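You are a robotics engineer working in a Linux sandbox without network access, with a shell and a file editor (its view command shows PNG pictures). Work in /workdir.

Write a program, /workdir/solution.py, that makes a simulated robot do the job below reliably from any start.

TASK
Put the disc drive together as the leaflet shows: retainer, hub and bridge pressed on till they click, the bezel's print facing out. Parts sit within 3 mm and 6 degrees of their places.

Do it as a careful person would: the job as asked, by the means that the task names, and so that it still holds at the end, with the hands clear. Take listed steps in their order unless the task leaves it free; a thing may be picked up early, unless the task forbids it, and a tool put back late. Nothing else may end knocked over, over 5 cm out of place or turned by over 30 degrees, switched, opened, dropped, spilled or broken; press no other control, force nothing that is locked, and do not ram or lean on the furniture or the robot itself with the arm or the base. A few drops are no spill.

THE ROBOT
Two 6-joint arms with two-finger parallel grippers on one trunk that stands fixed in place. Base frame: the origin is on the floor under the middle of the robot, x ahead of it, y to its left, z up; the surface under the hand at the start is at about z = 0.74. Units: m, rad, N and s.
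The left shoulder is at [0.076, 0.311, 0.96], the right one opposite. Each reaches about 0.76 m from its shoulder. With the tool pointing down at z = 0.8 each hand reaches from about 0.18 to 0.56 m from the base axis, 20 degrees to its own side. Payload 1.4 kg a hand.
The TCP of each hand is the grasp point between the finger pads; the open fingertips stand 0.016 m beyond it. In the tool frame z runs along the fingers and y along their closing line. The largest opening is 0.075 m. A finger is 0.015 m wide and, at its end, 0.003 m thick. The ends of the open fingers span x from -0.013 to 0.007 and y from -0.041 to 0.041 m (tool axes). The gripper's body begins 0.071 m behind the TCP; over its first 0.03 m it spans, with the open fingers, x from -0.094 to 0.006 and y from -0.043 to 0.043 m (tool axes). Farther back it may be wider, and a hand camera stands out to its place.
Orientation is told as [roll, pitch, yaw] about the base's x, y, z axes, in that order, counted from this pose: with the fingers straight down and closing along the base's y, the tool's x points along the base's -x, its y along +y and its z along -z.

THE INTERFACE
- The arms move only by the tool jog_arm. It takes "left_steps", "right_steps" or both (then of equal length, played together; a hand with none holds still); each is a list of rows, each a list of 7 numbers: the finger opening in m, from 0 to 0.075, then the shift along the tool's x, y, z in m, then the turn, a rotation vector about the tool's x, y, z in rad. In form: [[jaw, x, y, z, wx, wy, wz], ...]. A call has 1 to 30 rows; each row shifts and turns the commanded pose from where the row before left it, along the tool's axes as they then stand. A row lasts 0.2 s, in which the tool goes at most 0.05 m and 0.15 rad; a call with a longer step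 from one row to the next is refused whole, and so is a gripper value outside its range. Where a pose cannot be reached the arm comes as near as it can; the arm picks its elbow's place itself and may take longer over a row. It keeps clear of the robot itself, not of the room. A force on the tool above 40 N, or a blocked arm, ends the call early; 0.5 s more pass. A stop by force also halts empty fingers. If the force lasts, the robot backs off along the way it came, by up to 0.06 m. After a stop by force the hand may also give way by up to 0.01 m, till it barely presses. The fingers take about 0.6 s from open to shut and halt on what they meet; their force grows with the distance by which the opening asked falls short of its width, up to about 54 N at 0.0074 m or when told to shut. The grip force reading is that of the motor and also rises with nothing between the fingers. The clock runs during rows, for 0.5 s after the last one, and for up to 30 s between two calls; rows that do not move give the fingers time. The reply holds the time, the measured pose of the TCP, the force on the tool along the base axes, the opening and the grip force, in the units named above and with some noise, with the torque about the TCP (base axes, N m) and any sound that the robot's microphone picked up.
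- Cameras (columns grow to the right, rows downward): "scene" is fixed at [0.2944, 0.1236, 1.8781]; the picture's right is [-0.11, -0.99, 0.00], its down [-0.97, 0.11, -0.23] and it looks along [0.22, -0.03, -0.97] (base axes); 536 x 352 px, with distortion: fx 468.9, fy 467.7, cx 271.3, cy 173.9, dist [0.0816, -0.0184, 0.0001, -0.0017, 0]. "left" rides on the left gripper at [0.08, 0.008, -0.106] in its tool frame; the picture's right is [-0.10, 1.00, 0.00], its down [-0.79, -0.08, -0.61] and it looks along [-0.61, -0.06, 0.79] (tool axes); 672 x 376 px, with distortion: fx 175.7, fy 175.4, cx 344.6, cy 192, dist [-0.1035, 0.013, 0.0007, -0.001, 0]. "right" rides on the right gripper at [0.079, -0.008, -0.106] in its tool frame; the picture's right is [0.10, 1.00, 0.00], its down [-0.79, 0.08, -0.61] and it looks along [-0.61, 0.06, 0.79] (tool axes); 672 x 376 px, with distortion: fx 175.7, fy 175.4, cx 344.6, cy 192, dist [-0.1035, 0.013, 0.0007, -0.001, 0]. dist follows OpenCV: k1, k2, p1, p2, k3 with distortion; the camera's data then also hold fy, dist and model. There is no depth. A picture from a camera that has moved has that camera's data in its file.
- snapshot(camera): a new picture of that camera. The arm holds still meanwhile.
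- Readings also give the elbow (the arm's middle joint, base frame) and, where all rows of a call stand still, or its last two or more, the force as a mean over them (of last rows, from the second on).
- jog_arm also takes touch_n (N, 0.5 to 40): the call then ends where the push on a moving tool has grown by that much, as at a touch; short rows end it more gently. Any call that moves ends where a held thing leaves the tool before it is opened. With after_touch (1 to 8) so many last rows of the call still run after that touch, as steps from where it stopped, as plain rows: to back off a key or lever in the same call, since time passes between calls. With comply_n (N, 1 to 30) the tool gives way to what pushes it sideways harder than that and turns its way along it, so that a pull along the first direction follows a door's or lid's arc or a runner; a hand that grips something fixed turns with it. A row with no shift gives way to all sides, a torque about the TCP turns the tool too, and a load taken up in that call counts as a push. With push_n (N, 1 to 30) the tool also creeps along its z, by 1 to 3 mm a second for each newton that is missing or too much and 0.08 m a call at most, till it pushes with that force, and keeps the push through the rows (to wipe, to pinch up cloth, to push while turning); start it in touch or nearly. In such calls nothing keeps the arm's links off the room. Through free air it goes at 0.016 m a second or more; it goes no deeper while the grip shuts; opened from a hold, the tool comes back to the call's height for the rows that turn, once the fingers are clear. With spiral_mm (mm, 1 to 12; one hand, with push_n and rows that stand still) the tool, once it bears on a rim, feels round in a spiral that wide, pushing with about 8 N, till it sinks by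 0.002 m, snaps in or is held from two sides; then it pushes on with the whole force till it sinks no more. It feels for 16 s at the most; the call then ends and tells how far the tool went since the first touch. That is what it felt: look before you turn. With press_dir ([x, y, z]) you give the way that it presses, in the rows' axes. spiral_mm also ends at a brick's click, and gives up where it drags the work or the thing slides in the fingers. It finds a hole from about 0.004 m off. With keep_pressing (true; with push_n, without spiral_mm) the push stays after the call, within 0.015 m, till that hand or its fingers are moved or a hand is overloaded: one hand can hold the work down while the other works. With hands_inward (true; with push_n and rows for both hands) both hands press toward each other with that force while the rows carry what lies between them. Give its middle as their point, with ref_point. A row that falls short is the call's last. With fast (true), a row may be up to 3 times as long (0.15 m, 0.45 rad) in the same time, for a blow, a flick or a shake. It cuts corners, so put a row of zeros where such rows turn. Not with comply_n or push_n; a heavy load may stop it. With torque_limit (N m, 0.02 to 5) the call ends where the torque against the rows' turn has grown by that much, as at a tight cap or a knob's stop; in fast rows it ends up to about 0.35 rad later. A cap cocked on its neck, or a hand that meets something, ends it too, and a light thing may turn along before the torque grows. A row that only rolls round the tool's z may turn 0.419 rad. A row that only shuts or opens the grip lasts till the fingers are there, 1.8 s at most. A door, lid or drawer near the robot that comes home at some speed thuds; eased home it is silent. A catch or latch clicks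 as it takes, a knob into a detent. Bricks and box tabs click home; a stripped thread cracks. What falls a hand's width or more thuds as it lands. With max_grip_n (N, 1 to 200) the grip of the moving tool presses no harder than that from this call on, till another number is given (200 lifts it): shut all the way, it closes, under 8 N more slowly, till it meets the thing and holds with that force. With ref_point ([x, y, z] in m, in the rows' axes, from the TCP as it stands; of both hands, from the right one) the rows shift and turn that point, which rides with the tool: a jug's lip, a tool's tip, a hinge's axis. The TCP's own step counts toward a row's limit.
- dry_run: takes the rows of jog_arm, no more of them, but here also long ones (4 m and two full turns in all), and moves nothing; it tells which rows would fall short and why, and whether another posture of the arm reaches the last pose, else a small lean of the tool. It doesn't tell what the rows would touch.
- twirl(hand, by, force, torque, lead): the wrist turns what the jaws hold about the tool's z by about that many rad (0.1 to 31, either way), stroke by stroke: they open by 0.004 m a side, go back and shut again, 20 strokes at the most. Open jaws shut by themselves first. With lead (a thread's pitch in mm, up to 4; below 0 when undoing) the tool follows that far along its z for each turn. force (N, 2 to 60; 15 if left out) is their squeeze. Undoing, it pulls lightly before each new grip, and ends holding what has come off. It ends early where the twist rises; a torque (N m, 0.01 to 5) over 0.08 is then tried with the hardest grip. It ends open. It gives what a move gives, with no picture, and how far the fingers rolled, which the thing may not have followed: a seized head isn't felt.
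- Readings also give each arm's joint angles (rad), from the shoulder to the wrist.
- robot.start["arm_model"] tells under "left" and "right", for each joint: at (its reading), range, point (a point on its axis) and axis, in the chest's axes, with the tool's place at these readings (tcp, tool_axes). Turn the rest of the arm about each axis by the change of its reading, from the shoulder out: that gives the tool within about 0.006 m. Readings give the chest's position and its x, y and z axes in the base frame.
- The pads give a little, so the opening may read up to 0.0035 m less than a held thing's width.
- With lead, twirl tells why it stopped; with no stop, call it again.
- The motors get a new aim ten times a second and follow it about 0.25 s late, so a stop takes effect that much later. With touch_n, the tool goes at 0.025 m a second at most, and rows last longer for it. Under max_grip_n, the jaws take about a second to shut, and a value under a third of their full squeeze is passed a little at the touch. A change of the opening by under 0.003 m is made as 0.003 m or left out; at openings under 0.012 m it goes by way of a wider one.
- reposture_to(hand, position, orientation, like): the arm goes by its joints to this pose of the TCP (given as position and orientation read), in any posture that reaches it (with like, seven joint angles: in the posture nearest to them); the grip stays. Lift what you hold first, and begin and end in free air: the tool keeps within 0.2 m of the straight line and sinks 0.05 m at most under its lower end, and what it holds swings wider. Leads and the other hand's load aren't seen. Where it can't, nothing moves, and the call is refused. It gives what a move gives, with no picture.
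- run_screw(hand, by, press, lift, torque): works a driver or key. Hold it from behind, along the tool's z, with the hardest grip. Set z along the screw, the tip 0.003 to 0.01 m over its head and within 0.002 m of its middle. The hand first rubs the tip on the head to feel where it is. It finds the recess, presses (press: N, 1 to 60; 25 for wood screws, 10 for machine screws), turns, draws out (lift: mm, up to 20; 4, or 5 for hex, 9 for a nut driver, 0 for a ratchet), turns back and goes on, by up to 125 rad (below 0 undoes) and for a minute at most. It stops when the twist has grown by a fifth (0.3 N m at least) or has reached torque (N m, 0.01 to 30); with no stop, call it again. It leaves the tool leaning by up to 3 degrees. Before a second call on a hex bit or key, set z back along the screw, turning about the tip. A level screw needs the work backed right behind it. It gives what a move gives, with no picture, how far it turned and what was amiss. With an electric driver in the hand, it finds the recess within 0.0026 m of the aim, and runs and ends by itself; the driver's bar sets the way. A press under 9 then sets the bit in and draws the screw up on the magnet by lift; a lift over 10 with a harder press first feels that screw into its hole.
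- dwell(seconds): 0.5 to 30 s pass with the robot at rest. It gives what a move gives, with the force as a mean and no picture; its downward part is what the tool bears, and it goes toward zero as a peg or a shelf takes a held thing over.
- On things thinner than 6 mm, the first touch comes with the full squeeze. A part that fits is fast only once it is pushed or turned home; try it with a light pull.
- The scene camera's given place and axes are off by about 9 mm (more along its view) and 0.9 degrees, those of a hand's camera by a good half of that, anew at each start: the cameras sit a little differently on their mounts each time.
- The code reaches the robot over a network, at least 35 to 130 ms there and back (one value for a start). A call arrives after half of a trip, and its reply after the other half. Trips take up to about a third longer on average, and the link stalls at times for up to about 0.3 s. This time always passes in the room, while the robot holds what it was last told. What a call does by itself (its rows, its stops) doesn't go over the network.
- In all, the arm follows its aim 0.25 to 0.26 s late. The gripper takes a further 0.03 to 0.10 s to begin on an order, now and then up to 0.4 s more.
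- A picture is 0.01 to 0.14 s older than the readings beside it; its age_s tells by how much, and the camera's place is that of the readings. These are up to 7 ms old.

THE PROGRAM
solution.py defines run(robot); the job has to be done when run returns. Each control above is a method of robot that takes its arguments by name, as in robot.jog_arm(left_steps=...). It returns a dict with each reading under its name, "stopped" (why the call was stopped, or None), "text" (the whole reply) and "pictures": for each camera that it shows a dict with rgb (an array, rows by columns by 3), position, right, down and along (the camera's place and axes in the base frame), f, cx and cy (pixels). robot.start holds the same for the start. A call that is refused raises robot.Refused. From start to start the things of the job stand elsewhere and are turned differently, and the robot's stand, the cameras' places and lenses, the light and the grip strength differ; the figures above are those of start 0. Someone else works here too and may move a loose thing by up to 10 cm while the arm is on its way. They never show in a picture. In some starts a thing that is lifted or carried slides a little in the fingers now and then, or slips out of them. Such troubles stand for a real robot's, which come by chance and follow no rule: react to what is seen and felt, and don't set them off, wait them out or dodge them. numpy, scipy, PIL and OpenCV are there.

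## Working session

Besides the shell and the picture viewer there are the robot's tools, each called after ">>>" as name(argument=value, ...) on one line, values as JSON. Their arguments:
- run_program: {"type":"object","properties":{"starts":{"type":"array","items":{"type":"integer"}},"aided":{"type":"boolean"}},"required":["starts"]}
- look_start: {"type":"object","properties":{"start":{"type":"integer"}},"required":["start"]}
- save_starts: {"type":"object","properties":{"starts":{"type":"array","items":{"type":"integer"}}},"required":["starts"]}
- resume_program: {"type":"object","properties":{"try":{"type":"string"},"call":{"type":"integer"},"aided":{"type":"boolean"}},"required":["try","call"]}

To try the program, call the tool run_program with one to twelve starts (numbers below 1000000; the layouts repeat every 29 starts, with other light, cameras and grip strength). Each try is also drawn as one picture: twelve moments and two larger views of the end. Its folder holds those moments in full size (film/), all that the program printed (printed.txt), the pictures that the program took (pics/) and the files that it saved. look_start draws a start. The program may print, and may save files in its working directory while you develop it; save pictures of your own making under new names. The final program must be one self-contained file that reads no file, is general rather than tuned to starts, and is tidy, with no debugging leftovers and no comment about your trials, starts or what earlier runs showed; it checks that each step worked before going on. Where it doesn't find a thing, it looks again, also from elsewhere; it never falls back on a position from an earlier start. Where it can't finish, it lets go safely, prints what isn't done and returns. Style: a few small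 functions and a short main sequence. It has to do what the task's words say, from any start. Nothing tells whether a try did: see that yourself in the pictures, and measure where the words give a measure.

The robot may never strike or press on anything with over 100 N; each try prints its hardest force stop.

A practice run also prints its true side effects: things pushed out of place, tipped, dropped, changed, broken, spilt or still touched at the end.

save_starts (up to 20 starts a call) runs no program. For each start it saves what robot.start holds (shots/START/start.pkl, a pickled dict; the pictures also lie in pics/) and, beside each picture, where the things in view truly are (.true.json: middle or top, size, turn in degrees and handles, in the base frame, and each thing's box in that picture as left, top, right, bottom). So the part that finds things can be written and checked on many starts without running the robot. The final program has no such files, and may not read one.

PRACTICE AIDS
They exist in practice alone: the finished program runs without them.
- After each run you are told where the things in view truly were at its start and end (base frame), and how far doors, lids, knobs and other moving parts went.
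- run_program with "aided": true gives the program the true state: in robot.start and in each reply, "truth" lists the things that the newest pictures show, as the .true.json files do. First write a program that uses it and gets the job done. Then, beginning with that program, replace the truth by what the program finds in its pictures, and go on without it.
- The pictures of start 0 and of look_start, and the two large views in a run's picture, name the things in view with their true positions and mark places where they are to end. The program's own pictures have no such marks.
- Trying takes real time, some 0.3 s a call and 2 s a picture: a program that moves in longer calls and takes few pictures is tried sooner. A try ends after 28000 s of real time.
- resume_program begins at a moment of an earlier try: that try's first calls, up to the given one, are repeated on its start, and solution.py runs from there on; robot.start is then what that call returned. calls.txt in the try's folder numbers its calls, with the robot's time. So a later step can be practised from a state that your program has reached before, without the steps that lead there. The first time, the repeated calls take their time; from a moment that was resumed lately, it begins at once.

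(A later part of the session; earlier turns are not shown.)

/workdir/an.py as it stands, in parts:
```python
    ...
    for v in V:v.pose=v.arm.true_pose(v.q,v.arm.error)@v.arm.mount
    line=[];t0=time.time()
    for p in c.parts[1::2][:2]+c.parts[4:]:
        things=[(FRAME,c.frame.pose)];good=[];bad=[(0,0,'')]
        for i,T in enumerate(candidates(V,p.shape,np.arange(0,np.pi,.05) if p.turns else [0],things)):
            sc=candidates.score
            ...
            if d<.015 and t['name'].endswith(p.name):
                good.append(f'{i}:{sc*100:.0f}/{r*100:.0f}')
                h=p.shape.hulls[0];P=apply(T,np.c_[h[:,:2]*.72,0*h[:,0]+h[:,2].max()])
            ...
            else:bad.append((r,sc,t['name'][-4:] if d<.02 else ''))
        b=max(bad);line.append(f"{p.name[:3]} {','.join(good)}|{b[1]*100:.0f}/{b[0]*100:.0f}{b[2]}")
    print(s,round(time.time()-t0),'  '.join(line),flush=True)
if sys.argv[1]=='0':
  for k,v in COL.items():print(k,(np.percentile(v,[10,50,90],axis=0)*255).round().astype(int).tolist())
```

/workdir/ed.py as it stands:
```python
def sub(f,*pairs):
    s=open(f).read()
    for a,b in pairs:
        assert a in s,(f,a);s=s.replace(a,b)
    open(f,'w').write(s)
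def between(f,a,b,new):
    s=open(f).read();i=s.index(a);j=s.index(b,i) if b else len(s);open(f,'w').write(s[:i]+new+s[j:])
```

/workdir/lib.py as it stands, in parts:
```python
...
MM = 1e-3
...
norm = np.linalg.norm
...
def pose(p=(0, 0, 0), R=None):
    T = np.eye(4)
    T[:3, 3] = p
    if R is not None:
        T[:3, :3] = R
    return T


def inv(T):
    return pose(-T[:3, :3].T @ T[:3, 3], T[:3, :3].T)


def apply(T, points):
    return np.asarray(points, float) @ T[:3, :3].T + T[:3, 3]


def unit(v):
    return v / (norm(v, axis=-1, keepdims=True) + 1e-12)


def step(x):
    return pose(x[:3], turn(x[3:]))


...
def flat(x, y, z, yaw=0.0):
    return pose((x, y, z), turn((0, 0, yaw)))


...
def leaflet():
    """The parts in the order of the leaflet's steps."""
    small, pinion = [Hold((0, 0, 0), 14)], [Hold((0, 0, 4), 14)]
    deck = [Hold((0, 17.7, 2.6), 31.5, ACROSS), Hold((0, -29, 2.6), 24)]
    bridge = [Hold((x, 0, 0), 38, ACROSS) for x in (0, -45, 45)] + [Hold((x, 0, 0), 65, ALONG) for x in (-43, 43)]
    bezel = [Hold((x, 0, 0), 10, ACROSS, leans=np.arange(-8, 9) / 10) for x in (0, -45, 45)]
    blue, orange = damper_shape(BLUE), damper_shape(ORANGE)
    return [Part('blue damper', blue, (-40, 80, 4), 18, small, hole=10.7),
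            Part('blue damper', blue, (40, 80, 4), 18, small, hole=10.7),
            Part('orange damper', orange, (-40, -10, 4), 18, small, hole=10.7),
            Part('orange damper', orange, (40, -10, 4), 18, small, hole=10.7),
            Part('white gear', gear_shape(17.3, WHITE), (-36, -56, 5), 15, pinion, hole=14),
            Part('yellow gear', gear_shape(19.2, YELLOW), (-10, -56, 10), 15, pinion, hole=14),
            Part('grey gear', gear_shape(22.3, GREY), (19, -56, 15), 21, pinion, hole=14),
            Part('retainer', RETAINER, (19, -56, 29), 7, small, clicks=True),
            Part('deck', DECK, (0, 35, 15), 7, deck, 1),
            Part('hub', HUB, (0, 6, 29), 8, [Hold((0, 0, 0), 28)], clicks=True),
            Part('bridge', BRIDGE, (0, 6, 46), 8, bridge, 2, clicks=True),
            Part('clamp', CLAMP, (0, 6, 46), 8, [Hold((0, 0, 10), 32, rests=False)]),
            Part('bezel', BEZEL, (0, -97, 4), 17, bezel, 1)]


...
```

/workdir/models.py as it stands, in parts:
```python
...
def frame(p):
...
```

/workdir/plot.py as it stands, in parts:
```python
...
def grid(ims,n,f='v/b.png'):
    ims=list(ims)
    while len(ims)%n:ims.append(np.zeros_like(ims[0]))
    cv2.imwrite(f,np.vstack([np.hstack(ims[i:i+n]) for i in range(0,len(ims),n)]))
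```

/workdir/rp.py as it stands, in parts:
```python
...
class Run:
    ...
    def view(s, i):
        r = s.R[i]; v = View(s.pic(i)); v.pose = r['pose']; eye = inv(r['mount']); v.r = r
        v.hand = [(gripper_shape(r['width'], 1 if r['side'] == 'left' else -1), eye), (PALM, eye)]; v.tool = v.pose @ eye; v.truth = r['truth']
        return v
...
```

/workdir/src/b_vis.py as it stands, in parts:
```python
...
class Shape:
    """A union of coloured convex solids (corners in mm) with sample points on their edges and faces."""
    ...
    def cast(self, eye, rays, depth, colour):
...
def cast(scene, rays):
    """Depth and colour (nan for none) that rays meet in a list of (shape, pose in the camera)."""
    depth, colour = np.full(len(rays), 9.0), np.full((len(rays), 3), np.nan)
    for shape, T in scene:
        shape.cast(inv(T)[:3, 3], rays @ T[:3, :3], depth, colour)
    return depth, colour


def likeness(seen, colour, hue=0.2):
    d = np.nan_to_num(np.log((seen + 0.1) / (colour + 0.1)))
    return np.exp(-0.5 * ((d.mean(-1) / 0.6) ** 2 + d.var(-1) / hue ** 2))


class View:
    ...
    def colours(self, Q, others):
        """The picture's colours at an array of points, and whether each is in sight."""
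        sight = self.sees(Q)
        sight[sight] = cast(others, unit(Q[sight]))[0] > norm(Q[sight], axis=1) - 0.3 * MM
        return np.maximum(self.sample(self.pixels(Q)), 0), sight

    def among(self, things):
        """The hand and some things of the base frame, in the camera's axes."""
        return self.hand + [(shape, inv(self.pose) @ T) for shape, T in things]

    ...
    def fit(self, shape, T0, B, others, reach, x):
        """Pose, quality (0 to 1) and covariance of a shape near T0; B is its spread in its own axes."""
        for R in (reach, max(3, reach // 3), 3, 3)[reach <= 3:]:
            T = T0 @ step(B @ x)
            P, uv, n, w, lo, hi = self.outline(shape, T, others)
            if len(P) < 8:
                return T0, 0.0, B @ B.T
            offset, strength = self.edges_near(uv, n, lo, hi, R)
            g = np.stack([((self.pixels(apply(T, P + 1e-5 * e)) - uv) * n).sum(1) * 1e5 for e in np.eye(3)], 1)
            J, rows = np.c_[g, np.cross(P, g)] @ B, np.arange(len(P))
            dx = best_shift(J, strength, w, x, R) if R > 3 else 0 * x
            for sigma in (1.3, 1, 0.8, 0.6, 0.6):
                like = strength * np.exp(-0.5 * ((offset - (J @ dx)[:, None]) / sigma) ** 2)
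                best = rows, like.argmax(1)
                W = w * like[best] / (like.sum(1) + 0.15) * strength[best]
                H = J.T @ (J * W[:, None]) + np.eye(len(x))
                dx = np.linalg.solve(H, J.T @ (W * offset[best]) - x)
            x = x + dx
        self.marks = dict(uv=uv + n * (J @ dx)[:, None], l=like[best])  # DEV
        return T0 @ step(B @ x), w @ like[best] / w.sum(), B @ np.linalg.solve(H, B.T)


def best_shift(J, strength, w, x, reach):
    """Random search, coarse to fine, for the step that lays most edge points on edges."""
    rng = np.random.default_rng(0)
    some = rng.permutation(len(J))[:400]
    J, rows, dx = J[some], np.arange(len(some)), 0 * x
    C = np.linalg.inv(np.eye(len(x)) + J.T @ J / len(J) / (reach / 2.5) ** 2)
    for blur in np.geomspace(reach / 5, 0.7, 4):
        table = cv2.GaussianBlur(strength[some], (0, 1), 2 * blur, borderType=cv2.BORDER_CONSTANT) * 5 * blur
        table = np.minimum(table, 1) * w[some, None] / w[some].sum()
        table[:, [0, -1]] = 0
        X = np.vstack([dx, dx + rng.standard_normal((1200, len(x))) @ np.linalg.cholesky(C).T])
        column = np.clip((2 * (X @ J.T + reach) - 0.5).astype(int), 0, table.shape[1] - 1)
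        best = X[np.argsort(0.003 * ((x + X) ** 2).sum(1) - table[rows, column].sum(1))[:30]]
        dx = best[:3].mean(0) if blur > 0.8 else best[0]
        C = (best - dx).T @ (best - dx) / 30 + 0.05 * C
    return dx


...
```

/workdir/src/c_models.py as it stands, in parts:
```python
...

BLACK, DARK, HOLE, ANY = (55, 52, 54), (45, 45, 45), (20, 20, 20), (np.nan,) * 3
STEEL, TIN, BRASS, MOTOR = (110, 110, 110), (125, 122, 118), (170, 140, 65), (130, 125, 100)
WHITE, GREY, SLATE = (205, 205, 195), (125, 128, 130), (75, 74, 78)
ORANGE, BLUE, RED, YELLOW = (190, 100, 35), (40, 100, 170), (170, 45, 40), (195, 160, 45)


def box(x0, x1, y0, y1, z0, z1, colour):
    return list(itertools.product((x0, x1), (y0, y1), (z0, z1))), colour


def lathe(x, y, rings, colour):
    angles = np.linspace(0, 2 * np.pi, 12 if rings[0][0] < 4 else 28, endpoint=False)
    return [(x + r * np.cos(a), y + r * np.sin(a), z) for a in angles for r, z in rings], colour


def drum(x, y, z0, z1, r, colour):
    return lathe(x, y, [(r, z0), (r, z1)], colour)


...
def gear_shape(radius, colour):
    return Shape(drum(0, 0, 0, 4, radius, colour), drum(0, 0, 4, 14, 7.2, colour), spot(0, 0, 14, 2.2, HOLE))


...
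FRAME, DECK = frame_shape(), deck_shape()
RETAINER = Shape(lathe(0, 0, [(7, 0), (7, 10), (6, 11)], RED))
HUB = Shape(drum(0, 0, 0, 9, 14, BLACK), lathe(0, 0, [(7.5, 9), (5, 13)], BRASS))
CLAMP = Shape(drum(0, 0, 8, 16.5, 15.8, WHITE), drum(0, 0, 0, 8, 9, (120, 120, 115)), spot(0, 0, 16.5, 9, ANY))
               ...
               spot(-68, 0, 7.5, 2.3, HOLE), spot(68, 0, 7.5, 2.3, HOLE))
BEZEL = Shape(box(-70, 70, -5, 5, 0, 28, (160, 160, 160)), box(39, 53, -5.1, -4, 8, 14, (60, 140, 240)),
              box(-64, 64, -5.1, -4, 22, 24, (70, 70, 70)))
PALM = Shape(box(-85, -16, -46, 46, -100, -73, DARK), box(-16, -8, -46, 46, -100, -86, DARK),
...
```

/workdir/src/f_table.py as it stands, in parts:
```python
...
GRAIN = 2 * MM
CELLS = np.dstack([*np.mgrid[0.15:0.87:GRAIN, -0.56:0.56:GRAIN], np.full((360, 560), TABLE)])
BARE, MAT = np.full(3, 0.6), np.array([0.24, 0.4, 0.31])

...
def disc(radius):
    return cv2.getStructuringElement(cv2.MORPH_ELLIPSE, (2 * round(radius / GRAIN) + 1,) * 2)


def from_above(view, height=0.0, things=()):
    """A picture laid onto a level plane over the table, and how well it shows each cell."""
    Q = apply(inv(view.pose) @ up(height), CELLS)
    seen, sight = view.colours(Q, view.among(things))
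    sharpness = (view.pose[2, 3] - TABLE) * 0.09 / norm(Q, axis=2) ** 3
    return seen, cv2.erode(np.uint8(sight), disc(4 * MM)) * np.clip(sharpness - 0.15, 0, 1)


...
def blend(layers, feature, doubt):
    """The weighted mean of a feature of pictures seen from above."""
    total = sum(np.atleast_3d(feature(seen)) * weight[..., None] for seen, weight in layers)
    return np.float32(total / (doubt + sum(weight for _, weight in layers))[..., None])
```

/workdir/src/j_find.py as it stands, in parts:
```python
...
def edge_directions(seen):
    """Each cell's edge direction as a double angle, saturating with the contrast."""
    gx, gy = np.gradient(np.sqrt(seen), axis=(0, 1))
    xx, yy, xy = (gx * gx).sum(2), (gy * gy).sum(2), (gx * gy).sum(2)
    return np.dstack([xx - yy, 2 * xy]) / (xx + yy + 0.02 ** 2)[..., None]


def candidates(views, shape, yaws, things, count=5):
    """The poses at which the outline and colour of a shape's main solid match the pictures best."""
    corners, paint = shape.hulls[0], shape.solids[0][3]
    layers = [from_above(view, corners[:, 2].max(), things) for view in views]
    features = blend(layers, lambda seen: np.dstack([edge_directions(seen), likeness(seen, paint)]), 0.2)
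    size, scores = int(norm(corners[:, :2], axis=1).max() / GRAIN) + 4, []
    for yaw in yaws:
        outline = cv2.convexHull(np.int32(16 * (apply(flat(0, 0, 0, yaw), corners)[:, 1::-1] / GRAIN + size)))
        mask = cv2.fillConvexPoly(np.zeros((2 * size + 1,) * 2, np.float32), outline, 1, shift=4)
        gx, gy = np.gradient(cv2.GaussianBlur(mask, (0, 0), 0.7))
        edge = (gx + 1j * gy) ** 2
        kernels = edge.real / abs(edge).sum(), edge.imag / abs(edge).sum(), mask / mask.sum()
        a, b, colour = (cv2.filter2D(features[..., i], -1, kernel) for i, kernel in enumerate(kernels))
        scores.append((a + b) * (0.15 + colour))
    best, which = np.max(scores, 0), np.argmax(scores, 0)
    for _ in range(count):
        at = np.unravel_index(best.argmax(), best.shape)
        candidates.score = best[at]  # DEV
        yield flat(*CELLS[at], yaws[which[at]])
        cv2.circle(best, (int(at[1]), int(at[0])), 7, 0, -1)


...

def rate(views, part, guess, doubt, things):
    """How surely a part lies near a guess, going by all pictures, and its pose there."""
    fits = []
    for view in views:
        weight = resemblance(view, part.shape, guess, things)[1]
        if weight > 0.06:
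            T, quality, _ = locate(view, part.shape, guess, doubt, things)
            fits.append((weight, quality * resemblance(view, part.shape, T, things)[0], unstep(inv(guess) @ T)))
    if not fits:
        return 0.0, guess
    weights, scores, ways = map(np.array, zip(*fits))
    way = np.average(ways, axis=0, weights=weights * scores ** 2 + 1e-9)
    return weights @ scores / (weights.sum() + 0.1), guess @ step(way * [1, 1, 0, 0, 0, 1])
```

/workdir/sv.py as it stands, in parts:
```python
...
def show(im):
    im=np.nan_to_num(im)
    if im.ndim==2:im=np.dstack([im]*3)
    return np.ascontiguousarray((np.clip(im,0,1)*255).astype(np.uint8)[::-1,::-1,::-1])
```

View /workdir/v/b.png

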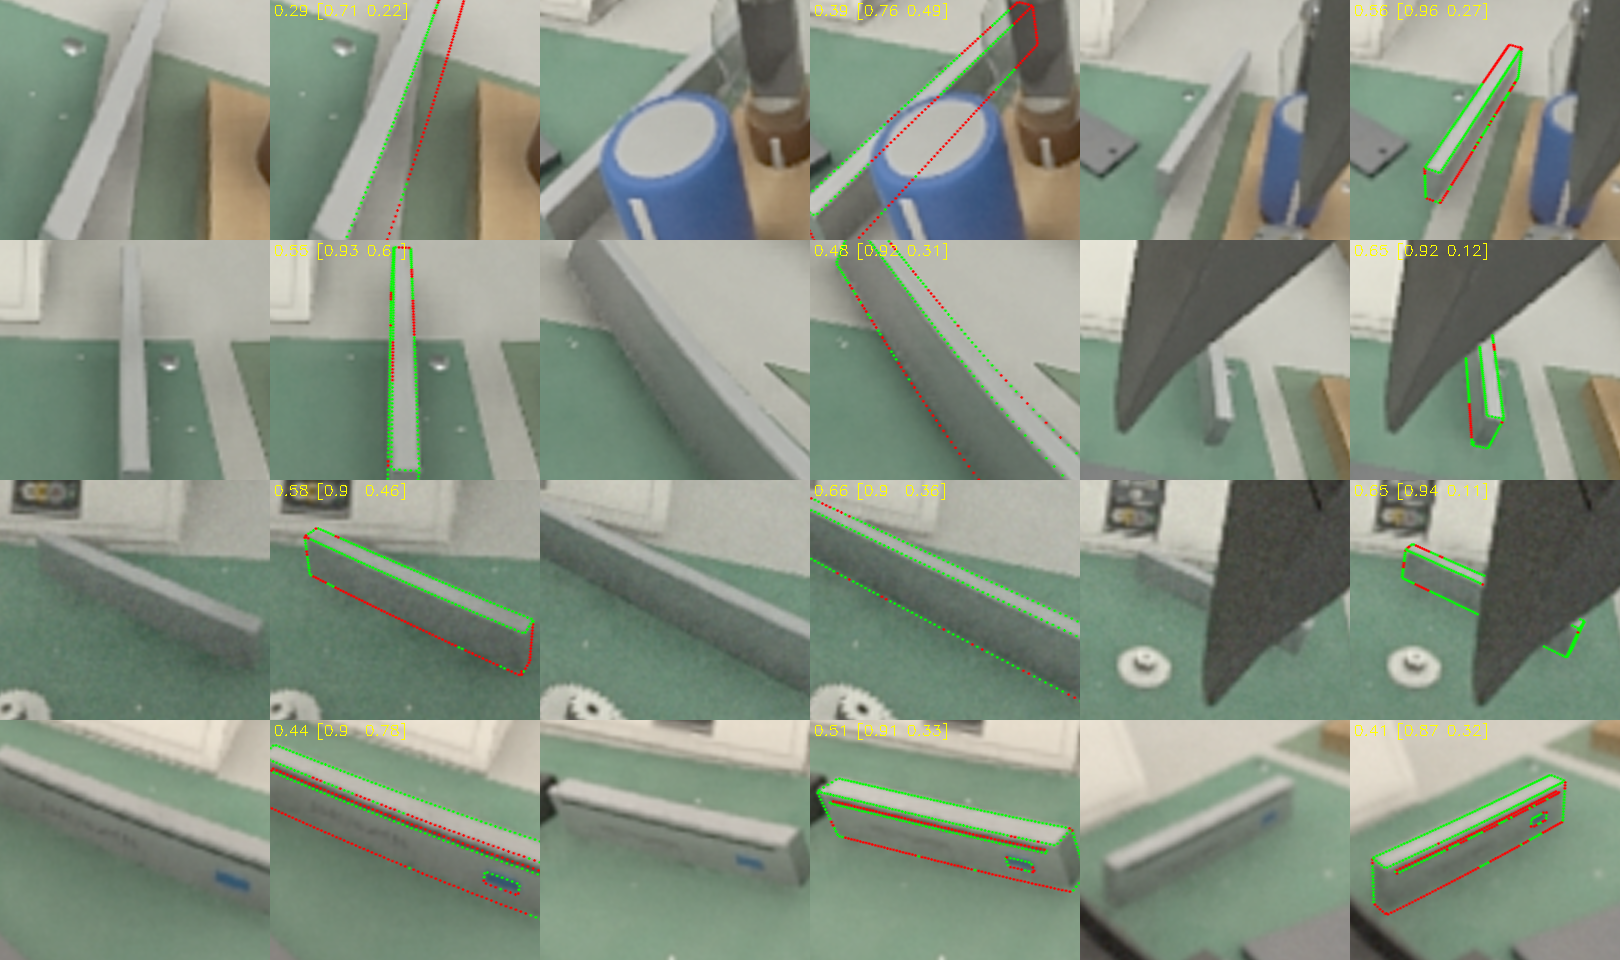

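```bash
cd /workdir && python3 - <<'E'
from ed import *
between('src/c_models.py',"BLACK, DARK","\n\ndef box","""BLACK, DARK, HOLE, ANY = (55, 52, 54), (45, 45, 45), (20, 20, 20), (np.nan,) * 3
STEEL, TIN, BRASS, MOTOR = (110, 110, 110), (125, 126, 128), (170, 145, 75), (130, 127, 108)
WHITE, GREY, SLATE = (195, 195, 193), (120, 124, 132), (78, 80, 84)
ORANGE, BLUE, RED, YELLOW = (178, 103, 45), (48, 100, 165), (168, 58, 52), (187, 156, 56)
""")
sub('src/c_models.py',("""BEZEL = Shape(box(-70, 70, -5, 5, 0, 28, (160, 160, 160)), box(39, 53, -5.1, -4, 8, 14, (60, 140, 240)),
              box(-64, 64, -5.1, -4, 22, 24, (70, 70, 70)))""","""BEZEL = Shape(box(-70, 70, -5, 5, 0, 28, (160, 163, 163)), box(41, 55, -5.1, -4, 8.5, 13.5, (80, 150, 230)))"""),
("HUB = Shape(drum(0, 0, 0, 9, 14, BLACK)","HUB = Shape(drum(0, 0, 0, 9, 14, (68, 68, 68))"),
("gear_shape(17.3","gear_shape(17"),("gear_shape(19.2","gear_shape(19"),("gear_shape(22.3","gear_shape(22"),
("lathe(0, 0, [(7, 0), (7, 10), (6, 11)], RED)","lathe(0, 0, [(6.3, 0), (7, 10), (6, 11)], RED)"))
sub('src/b_vis.py',("""        return T0 @ step(B @ x), w @ like[best] / w.sum(), B""","""        return T0 @ step(B @ x), np.average(like[best], weights=w * rarity(n, w)), B"""),
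("""def best_shift(""","""def rarity(normals, lengths):
    \"\"\"Weights that let the short ends of a long part count as well.\"\"\"
    spread = normals.T @ (normals * lengths[:, None]) / lengths.sum() + 0.05 * np.eye(2)
    return (normals @ np.linalg.inv(spread) * normals).sum(1)


def best_shift("""))
sub('src/f_table.py',("np.array([0.24, 0.4, 0.31])","np.array([0.25, 0.37, 0.31])"))
open('src/f_table.py','a').write('''

def patches(mask, least):
    """The outlines of the patches in a map that are larger than some area."""
    mask = cv2.morphologyEx(np.uint8(mask), cv2.MORPH_OPEN, disc(4 * MM))
    outlines = cv2.findContours(mask, cv2.RETR_EXTERNAL, cv2.CHAIN_APPROX_SIMPLE)[0]
    return [outline for outline in outlines if cv2.contourArea(outline) * GRAIN ** 2 > least]


class Table:
    """Where other people's things stand to either side, and where the mat's rim runs."""

    def __init__(self, views, things):
        layers = [from_above(view, 0, things) for view in views]
        match = lambda seen: np.maximum(likeness(seen, BARE, 0.09), likeness(seen, MAT, 0.09))
        foreign = blend(layers, lambda seen: match(seen) < 0.35, 0.01)[..., 0] > 0.7
        green = blend(layers, lambda seen: likeness(seen, MAT, 0.07) > 0.6, 0.01)[..., 0] > 0.5
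        self.taken, self.rim = np.zeros((2, *CELLS.shape[:2]), np.uint8)
        cv2.fillPoly(self.taken, patches(foreign, 0.006), 1)
        cv2.polylines(self.rim, [cv2.convexHull(outline) for outline in patches(green, 0.01)], True, 1)
        for side in self.taken[:, 200::-1], self.taken[:, -200:]:
            np.maximum.accumulate(side, axis=1, out=side)
''')
between('src/j_find.py',"def candidates","def rate",'''def templates(corners, yaw):
    """Filters for the edge directions and for the inside of a convex outline."""
    size = int(norm(corners[:, :2], axis=1).max() / GRAIN) + 4
    outline = cv2.convexHull(np.int32(16 * (apply(flat(0, 0, 0, yaw), corners)[:, 1::-1] / GRAIN + size)))
    mask = cv2.fillConvexPoly(np.zeros((2 * size + 1,) * 2, np.float32), outline, 1, shift=4)
    slope = np.dstack(np.gradient(cv2.GaussianBlur(mask, (0, 0), 0.7))).reshape(-1, 2)
    edge = ((slope @ [1, 1j]) ** 2 * rarity(unit(slope), norm(slope, axis=1))).reshape(mask.shape)
    return edge.real / abs(edge).sum(), edge.imag / abs(edge).sum(), mask / mask.sum()


def candidates(views, shape, yaws, things, allowed=1, count=5):
    """The poses at which the outline and colour of a shape's main solid match the pictures best."""
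    corners, paint = shape.hulls[0], shape.solids[0][3]
    layers = [from_above(view, corners[:, 2].max(), things) for view in views]
    features = blend(layers, lambda seen: np.dstack([edge_directions(seen), likeness(seen, paint, 0.12)]), 0.1)
    scores = []
    for yaw in yaws:
        a, b, colour = (cv2.filter2D(features[..., i], -1, kernel) for i, kernel in enumerate(templates(corners, yaw)))
        scores.append((a + b) * (0.1 + colour) * allowed)
    best, which = np.max(scores, 0), np.argmax(scores, 0)
    for _ in range(count):
        at = np.unravel_index(best.argmax(), best.shape)
        candidates.score = best[at]  # DEV
        yield flat(*CELLS[at], yaws[which[at]])
        cv2.circle(best, (int(at[1]), int(at[0])), int(abs(corners).max() / GRAIN / 2) + 3, 0, -1)


def resemblance(view, shape, T, things):
    """How well the picture has a shape's colours at a pose, and how well it shows that pose."""
    scene = view.among([(shape, T), *things])
    Q = apply(inv(view.pose) @ T, shape.skin)
    seen, sight = view.colours(Q[None], scene)
    if sight.mean() < 0.08:
        return 0.0, 0.0
    rays = unit(Q[sight[0]])
    aside = unit(np.cross(rays, np.random.default_rng(0).standard_normal(rays.shape))) * 1.3 / view.focal[0]
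    paint, left, right = (cast(scene, unit(rays + k * aside))[1] for k in (0, -1, 1))
    inner = 1 - np.tanh(np.nan_to_num(norm(unit(left) - unit(right), axis=1), nan=1) * 3)
    like = np.average(likeness(seen[sight], paint, 0.12), weights=inner)
    return like, np.sqrt(sight.mean()) * (0.3 / max(norm(Q.mean(0)), 0.22)) ** 2


''')
sub('src/j_find.py',("weight > 0.06","weight > 0.15"),("weights.sum() + 0.1","weights.sum() + 0.2"))
sub('an.py',("line=[];t0=time.time()","line=[];t0=time.time();tab=Table(V,[(FRAME,c.frame.pose)]);im=blend([from_above(v) for v in V],lambda s:s,1e-3);im[tab.taken>0,0]+=.3;im[tab.rim>0]=1;cv2.imwrite(f'v/m{s}.png',show(im))"),("else [0],things)","else [0],things,1-tab.taken)"),("if sys.argv[1]=='0':","if 0:"))
E
./build.sh; export OMP_NUM_THREADS=1; python3 an.py 0 > v/o0.txt & python3 an.py 1 > v/o1.txt; wait; cat v/o1.txt v/o0.txt; python3 -c "
from plot import *
grid([cv2.resize(cv2.imread(f'v/m{s}.png'),None,fx=.7,fy=.7,interpolation=3) for s in range(58,70)],4)"
```

```text
59 40 blu 0:64/36,1:39/35|20/5  ora 0:62/35,2:35/34|36/21iner  whi 0:65/58|44/32lamp  yel 0:63/45,3:12/12|12/4alve  gre 2:35/47|42/20  ret 0:52/42|27/25mper  dec 0:44/41,2:30/16|32/10  hub 0:40/38|36/15  bri 0:55/60,4:41/40|43/40  cla 0:80/61|33/28gear  bez 0:57/45,1:48/37|46/38ezel
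61 41 blu 0:52/37,1:49/37|13/4  ora 0:50/30,1:40/30|28/19iner  whi 0:56/51|47/39lamp  yel 0:48/41|11/6itor  gre 0:60/57|31/22  ret 0:41/39|32/22mper  dec 0:59/45,4:33/16|36/14  hub 0:48/37|32/23  bri 0:64/66,2:47/51|47/45idge  cla 0:66/59|34/29gear  bez 0:59/48,4:48/43|49/42ezel
63 38 blu 0:48/41,1:32/36|18/7deck  ora 0:51/36,1:50/36|23/23  whi 0:61/59|42/33lamp  yel 0:53/35|10/6  gre 0:44/53|34/17lamp  ret 2:32/25|39/27mper  dec 0:37/40|25/12  hub 0:35/30|32/18deck  bri 0:49/63,2:37/41,4:36/45|37/29  cla 0:67/61|41/34gear  bez 0:69/55,1:55/46,2:54/45|47/39
65 35 blu 0:55/32,1:45/36|19/5  ora 0:61/33,1:55/33|33/21iner  whi 0:49/60|44/34lamp  yel 0:61/44|13/6alve  gre 0:41/50|32/20  ret 0:47/37|44/24mper  dec 0:46/41|34/14  hub 1:34/35|38/19  bri 0:50/66|37/43idge  cla 0:82/67|50/39gear  bez |53/23
67 37 blu 0:56/39,1:42/34|17/6deck  ora 0:51/38,1:48/35|32/20iner  whi 0:51/60|43/32lamp  yel 0:65/50|12/4fuse  gre 0:62/63|37/19  ret 0:47/38|39/26mper  dec 0:39/41|26/13  hub 1:34/35|36/21deck  bri 0:53/62,2:39/41|40/33  cla 0:67/64|27/35gear  bez 0:60/55,2:51/45|52/43
69 36 blu 0:49/28,1:38/30|20/5  ora 0:47/29,1:40/32|27/15gear  whi 0:51/54|48/29lamp  yel 0:44/23|12/4alve  gre 0:56/51|28/15  ret 2:30/22|37/26mper  dec 0:44/35,4:25/17|29/16  hub 2:34/28|39/20  bri 0:52/65|44/30  cla 0:69/59|44/39gear  bez 0:70/47,1:56/39|47/43
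58 40 blu 0:60/39,1:59/37|16/6  ora 0:55/35,1:46/34|25/15iner  whi 0:68/61|46/34lamp  yel 0:66/49|14/8itor  gre 0:67/62|32/24  ret 1:36/32|41/25mper  dec 0:37/38|31/12  hub 0:54/38|31/22  bri 0:65/66,1:46/43,2:44/48|38/40  cla 0:81/75|37/30gear  bez 0:56/52|50/46ezel
60 43 blu 0:49/33,1:44/34|17/6deck  ora 0:58/34,1:47/33|30/19iner  whi 1:49/52|50/43lamp  yel 0:68/49|15/6alve  gre 0:54/55|35/20  ret 0:46/41|35/25mper  dec 0:48/43|38/13  hub 0:42/37|34/19deck  bri 0:69/48,1:52/32,2:51/32|42/26  cla 0:75/65|60/43gear  bez 0:61/52|48/24
62 38 blu 0:43/33,1:40/29|18/6  ora 0:45/28,1:41/34|36/20iner  whi 0:63/61|40/32lamp  yel 0:67/46|10/4alve  gre 0:53/52|33/19  ret 0:52/36|31/24mper  dec 0:43/40|25/16deck  hub 4:24/23|36/19  bri 0:52/66,2:39/42|41/22  cla 0:70/60|46/30gear  bez |44/43
64 34 blu 0:60/39,1:35/33|15/6  ora 0:45/33,1:42/34|25/21iner  whi 0:52/56|44/25lamp  yel 0:56/32|14/5alve  gre 0:59/57|46/22  ret 0:36/41|34/27mper  dec 0:43/37|25/14  hub 1:32/25|38/20deck  bri 0:54/63,2:41/44|39/42idge  cla 0:72/67|28/29gear  bez 0:50/51|43/41ezel
66 36 blu 0:63/36,1:59/35|17/3deck  ora 0:57/30,1:43/26|32/14gear  whi 0:69/60|58/39lamp  yel 0:59/30|13/5  gre 0:62/48|35/20  ret 4:22/19|42/22mper  dec 0:48/27|35/16  hub 0:51/33|35/11  bri 0:59/54,1:45/42|43/41idge  cla 0:74/58|50/27gear  bez 0:61/44,3:46/35|52/37ezel
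68 38 blu 0:44/35,1:43/37|12/4idge  ora 0:59/37,1:49/34|29/14gear  whi 0:74/62|41/32lamp  yel 0:51/37|12/5  gre 0:57/56|26/21deck  ret 2:33/27|39/27mper  dec 0:51/38|28/12  hub 0:36/31|29/14idge  bri 0:52/62|39/44  cla 0:72/66|42/35gear  bez 0:56/47|51/40
blue damper [[48, 82, 122], [60, 98, 146], [76, 114, 167]]
orange damper [[132, 82, 42], [160, 101, 57], [187, 119, 82]]
white gear [[152, 151, 149], [174, 173, 171], [202, 200, 199]]
yellow gear [[158, 134, 47], [181, 152, 64], [197, 169, 86]]
grey gear [[104, 108, 115], [120, 124, 132], [136, 140, 148]]
retainer [[115, 50, 45], [159, 73, 66], [183, 112, 110]]
deck [[91, 92, 93], [113, 115, 117], [203, 207, 220]]
hub [[64, 65, 61], [77, 78, 75], [95, 94, 90]]
bridge [[73, 75, 80], [83, 85, 90], [102, 103, 111]]
clamp [[171, 170, 168], [190, 188, 190], [216, 216, 217]]
bezel [[95, 99, 103], [123, 128, 129], [145, 147, 154]]Traceback (most recent call last):
  File "<stdin>", line 7, in <module>
  File "/workdir/ed.py", line 4, in sub
    assert a in s,(f,a);s=s.replace(a,b)
           ^^^^^^
AssertionError: ('src/c_models.py', 'gear_shape(17.3')
[ WARN:0@0.009] global loadsave.cpp:275 findDecoder imread_('v/m58.png'): can't open/read file: check file path/integrity
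Traceback (most recent call last):
  File "<string>", line 3, in <module>
    grid([cv2.resize(cv2.imread(f'v/m{s}.png'),None,fx=.7,fy=.7,interpolation=3) for s in range(58,70)],4)
          ~~~~~~~~~~^^^^^^^^^^^^^^^^^^^^^^^^^^^^^^^^^^^^^^^^^^^^^^^^^^^^^^^^^^^^
cv2.error: OpenCV(4.12.0) /io/opencv/modules/imgproc/src/resize.cpp:4208: error: (-215:Assertion failed) !ssize.empty() in function 'resize'
```

View /workdir/v/b.png

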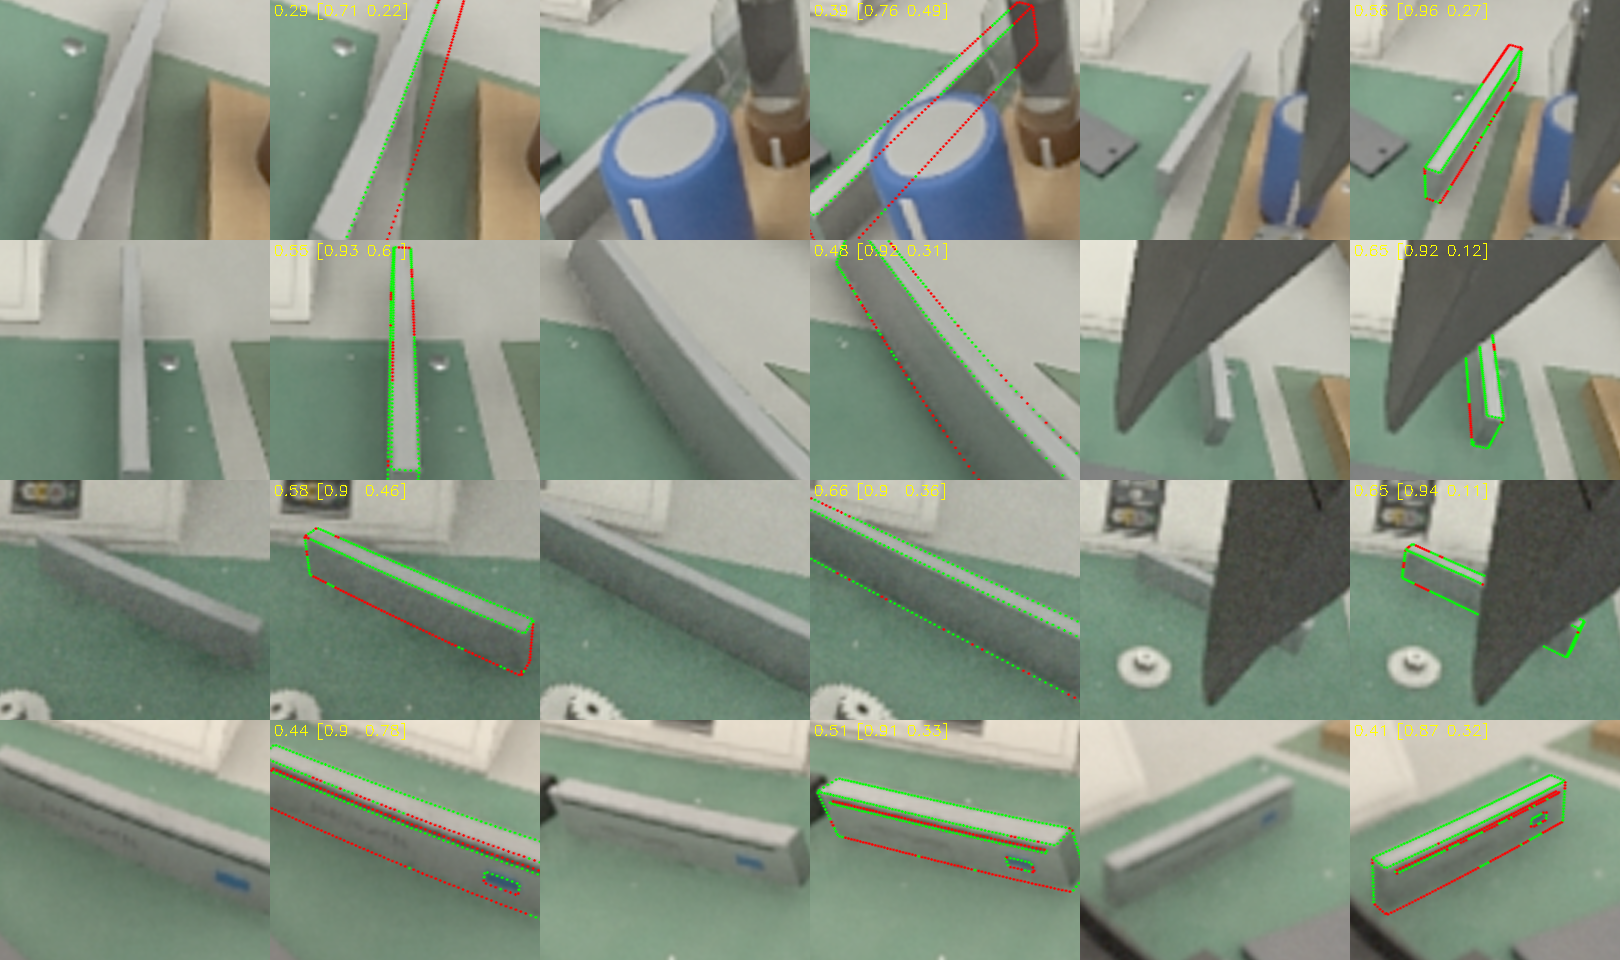

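```bash
cd /workdir && set -e; python3 - <<'E'
from ed import *
sub('src/c_parts.py',("gear_shape(17.3","gear_shape(17"),("gear_shape(19.2","gear_shape(19"),("gear_shape(22.3","gear_shape(22"))
sub('src/c_models.py',("""BEZEL = Shape(box(-70, 70, -5, 5, 0, 28, (160, 160, 160)), box(39, 53, -5.1, -4, 8, 14, (60, 140, 240)),
              box(-64, 64, -5.1, -4, 22, 24, (70, 70, 70)))""","""BEZEL = Shape(box(-70, 70, -5, 5, 0, 28, (160, 163, 163)), box(41, 55, -5.1, -4, 8.5, 13.5, (80, 150, 230)))"""),
("HUB = Shape(drum(0, 0, 0, 9, 14, BLACK)","HUB = Shape(drum(0, 0, 0, 9, 14, (68, 68, 68))"),
("lathe(0, 0, [(7, 0), (7, 10), (6, 11)], RED)","lathe(0, 0, [(6.3, 0), (7, 10), (6, 11)], RED)"))
sub('src/b_vis.py',("""        return T0 @ step(B @ x), w @ like[best] / w.sum(), B""","""        return T0 @ step(B @ x), np.average(like[best], weights=w * rarity(n, w)), B"""),
("""def best_shift(""","""def rarity(normals, lengths):
    \"\"\"Weights that let the short ends of a long part count as well.\"\"\"
    scatter = normals.T @ (normals * lengths[:, None]) / lengths.sum() + 0.05 * np.eye(2)
    return (normals @ np.linalg.inv(scatter) * normals).sum(1)


def best_shift("""))
sub('src/f_table.py',("np.array([0.24, 0.4, 0.31])","np.array([0.25, 0.37, 0.31])"))
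open('src/f_table.py','a').write('''

def patches(mask, least):
    """The outlines of the patches in a map that are larger than some area."""
    mask = cv2.morphologyEx(np.uint8(mask), cv2.MORPH_OPEN, disc(4 * MM))
    outlines = cv2.findContours(mask, cv2.RETR_EXTERNAL, cv2.CHAIN_APPROX_SIMPLE)[0]
    return [outline for outline in outlines if cv2.contourArea(outline) * GRAIN ** 2 > least]


class Table:
    """Where other people's things stand to either side, and where the mat's rim runs."""

    def __init__(self, views, things):
        layers = [from_above(view, 0, things) for view in views]
        match = lambda seen: np.maximum(likeness(seen, BARE, 0.09), likeness(seen, MAT, 0.09))
        foreign = blend(layers, lambda seen: match(seen) < 0.35, 0.01)[..., 0] > 0.7
        green = blend(layers, lambda seen: likeness(seen, MAT, 0.07) > 0.6, 0.01)[..., 0] > 0.5
        self.taken, self.rim = np.zeros((2, *CELLS.shape[:2]), np.uint8)
        cv2.fillPoly(self.taken, patches(foreign, 0.006), 1)
        cv2.polylines(self.rim, [cv2.convexHull(outline) for outline in patches(green, 0.01)], True, 1)
        for side in self.taken[:, 200::-1], self.taken[:, -200:]:
            np.maximum.accumulate(side, axis=1, out=side)
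''')
between('src/j_find.py',"def candidates","def rate",'''def templates(corners, yaw):
    """Filters for the edge directions and for the inside of a convex outline."""
    size = int(norm(corners[:, :2], axis=1).max() / GRAIN) + 4
    outline = cv2.convexHull(np.int32(16 * (apply(flat(0, 0, 0, yaw), corners)[:, 1::-1] / GRAIN + size)))
    mask = cv2.fillConvexPoly(np.zeros((2 * size + 1,) * 2, np.float32), outline, 1, shift=4)
    slope = np.dstack(np.gradient(cv2.GaussianBlur(mask, (0, 0), 0.7))).reshape(-1, 2)
    edge = ((slope @ [1, 1j]) ** 2 * rarity(unit(slope), norm(slope, axis=1))).reshape(mask.shape)
    return edge.real / abs(edge).sum(), edge.imag / abs(edge).sum(), mask / mask.sum()


def candidates(views, shape, yaws, things, allowed=1, count=5):
    """The poses at which the outline and colour of a shape's main solid match the pictures best."""
    corners, paint = shape.hulls[0], shape.solids[0][3]
    layers = [from_above(view, corners[:, 2].max(), things) for view in views]
    features = blend(layers, lambda seen: np.dstack([edge_directions(seen), likeness(seen, paint, 0.12)]), 0.1)
    scores = []
    for yaw in yaws:
        a, b, colour = (cv2.filter2D(features[..., i], -1, kernel) for i, kernel in enumerate(templates(corners, yaw)))
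        scores.append((a + b) * (0.1 + colour) * allowed)
    best, which = np.max(scores, 0), np.argmax(scores, 0)
    for _ in range(count):
        at = np.unravel_index(best.argmax(), best.shape)
        candidates.score = best[at]  # DEV
        yield flat(*CELLS[at], yaws[which[at]])
        cv2.circle(best, (int(at[1]), int(at[0])), int(abs(corners).max() / GRAIN / 2) + 3, 0, -1)


def resemblance(view, shape, T, things):
    """How well the picture has a shape's colours at a pose, and how well it shows that pose."""
    scene = view.among([(shape, T), *things])
    Q = apply(inv(view.pose) @ T, shape.skin)
    seen, sight = view.colours(Q[None], scene)
    if sight.mean() < 0.08:
        return 0.0, 0.0
    rays = unit(Q[sight[0]])
    aside = unit(np.cross(rays, np.random.default_rng(0).standard_normal(rays.shape))) * 1.3 / view.focal[0]
    paint, left, right = (cast(scene, unit(rays + k * aside))[1] for k in (0, -1, 1))
    inner = 1 - np.tanh(np.nan_to_num(norm(unit(left) - unit(right), axis=1), nan=1) * 3)
    like = np.average(likeness(seen[sight], paint, 0.12), weights=inner)
    return like, np.sqrt(sight.mean()) * (0.3 / max(norm(Q.mean(0)), 0.22)) ** 2


''')
sub('src/j_find.py',("weight > 0.06","weight > 0.15"),("weights.sum() + 0.1","weights.sum() + 0.2"))
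sub('an.py',("line=[];t0=time.time()","line=[];t0=time.time();tab=Table(V,[(FRAME,c.frame.pose)]);im=blend([from_above(v) for v in V],lambda s:s,1e-3);im[tab.taken>0,0]+=.3;im[tab.rim>0]=1;cv2.imwrite(f'v/m{s}.png',show(im))"),("else [0],things)","else [0],things,1-tab.taken)"),("if sys.argv[1]=='0':","if 0:"),
("{i}:{sc*100:.0f}/","{i}:"),("{b[1]*100:.0f}/",""))
E
./build.sh; export OMP_NUM_THREADS=1; python3 an.py 0 > v/o0.txt & python3 an.py 1 > v/o1.txt; wait; cat v/o1.txt v/o0.txt; python3 -c "
from plot import *
grid([cv2.resize(cv2.imread(f'v/m{s}.png'),None,fx=.7,fy=.7,interpolation=3) for s in range(58,70)],4)"
```

```text
59 45 blu 0:34,1:34|2  ora 0:34,1:34|14  whi 0:58|31lamp  yel 0:43,1:14,2:9,4:11|0gear  gre 0:46|21gear  ret 0:51|14mper  dec 0:39|13  hub 0:41|14  bri 0:57|30  cla 0:61|28gear  bez 0:45|20
61 46 blu 0:33,1:34|0 hub  ora 0:30,1:32|10iner  whi 0:54|39lamp  yel 0:37,1:11,3:17|0 hub  gre 0:60|20  ret 0:49|13mper  dec 0:45|14  hub 0:44|21  bri 0:65|18  cla 0:59|24gear  bez 0:47|20
63 46 blu 0:37,1:32|2deck  ora 0:35,1:34|20  whi 0:57|35lamp  yel 0:32|2  gre 0:56|18gear  ret 0:32|13mper  dec 0:38|9  hub 1:32|17deck  bri 0:64|25  cla 0:60|32gear  bez 0:54|29
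65 50 blu 0:33,1:36|1  ora 0:32,1:35|11iner  whi 0:64|33lamp  yel 0:40,1:7,2:10|0gear  gre 0:51|18gear  ret 0:50|12mper  dec 0:41|13  hub 2:38|20  bri 0:64|25  cla 0:66|35gear  bez 0:48|22
67 44 blu 0:37,1:34|2deck  ora 0:35,1:35|15  whi 0:63|42lamp  yel 0:47,1:16,4:10|0gear  gre 0:65|17lamp  ret 0:48|13mper  dec 0:40|12  hub 1:36|21deck  bri 0:63|24  cla 0:63|33gear  bez 0:57|28
69 45 blu 0:29,1:29|2  ora 0:26,1:32|9gear  whi 0:58|38lamp  yel 0:23|0  gre 0:50|17deck  ret 0:27|13mper  dec 0:34|12  hub 3:32|18  bri 0:62|26  cla 0:59|36gear  bez 0:45|24
58 46 blu 0:36,1:35|2  ora 0:33,1:33|10  whi 0:60|34lamp  yel 0:45|0 hub  gre 0:63|25  ret 0:47|13mper  dec 0:37|11  hub 0:45|21  bri 0:65|24  cla 0:72|29gear  bez 0:50|26
60 48 blu 0:33,1:33|2  ora 0:32,1:32|17  whi 0:56|41lamp  yel 0:47,1:13,4:11|0gear  gre 0:55|18lamp  ret 0:52|15rush  dec 0:40|14  hub 0:43|20  bri 0:53|21ezel  cla 0:63|41gear  bez 0:48|35
62 46 blu 0:30,1:27|2  ora 0:29,1:35|10iner  whi 0:61|35lamp  yel 0:44,2:9|0  gre 0:51|21gear  ret 0:48|13mper  dec 0:40|13  hub 4:27|19  bri 0:63|26  cla 0:59|27gear  bez 0:41|24
64 53 blu 0:36,1:35|3  ora 0:31,1:36|11iner  whi 0:59|29lamp  yel 0:31,2:8|1  gre 0:61|15  ret 0:51|12mper  dec 0:36|11  hub 1:34|19deck  bri 0:60|22  cla 0:66|31gear  bez 0:49|22
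66 46 blu 0:34,1:33|1deck  ora 0:30,1:27|8gear  whi 0:58|34lamp  yel 0:28|0 hub  gre 0:50|18  ret 1:22|13mper  dec 0:26|12  hub 0:40|12  bri 0:52|16ezel  cla 0:57|25gear  bez 0:41|20
68 43 blu 0:34,1:34|0  ora 0:35,1:33|8gear  whi 0:62|31lamp  yel 0:32|1mper  gre 0:56|22deck  ret 0:40|13mper  dec 0:39|11  hub 2:31|14idge  bri 0:59|19  cla 0:66|33gear  bez 0:44|28
```

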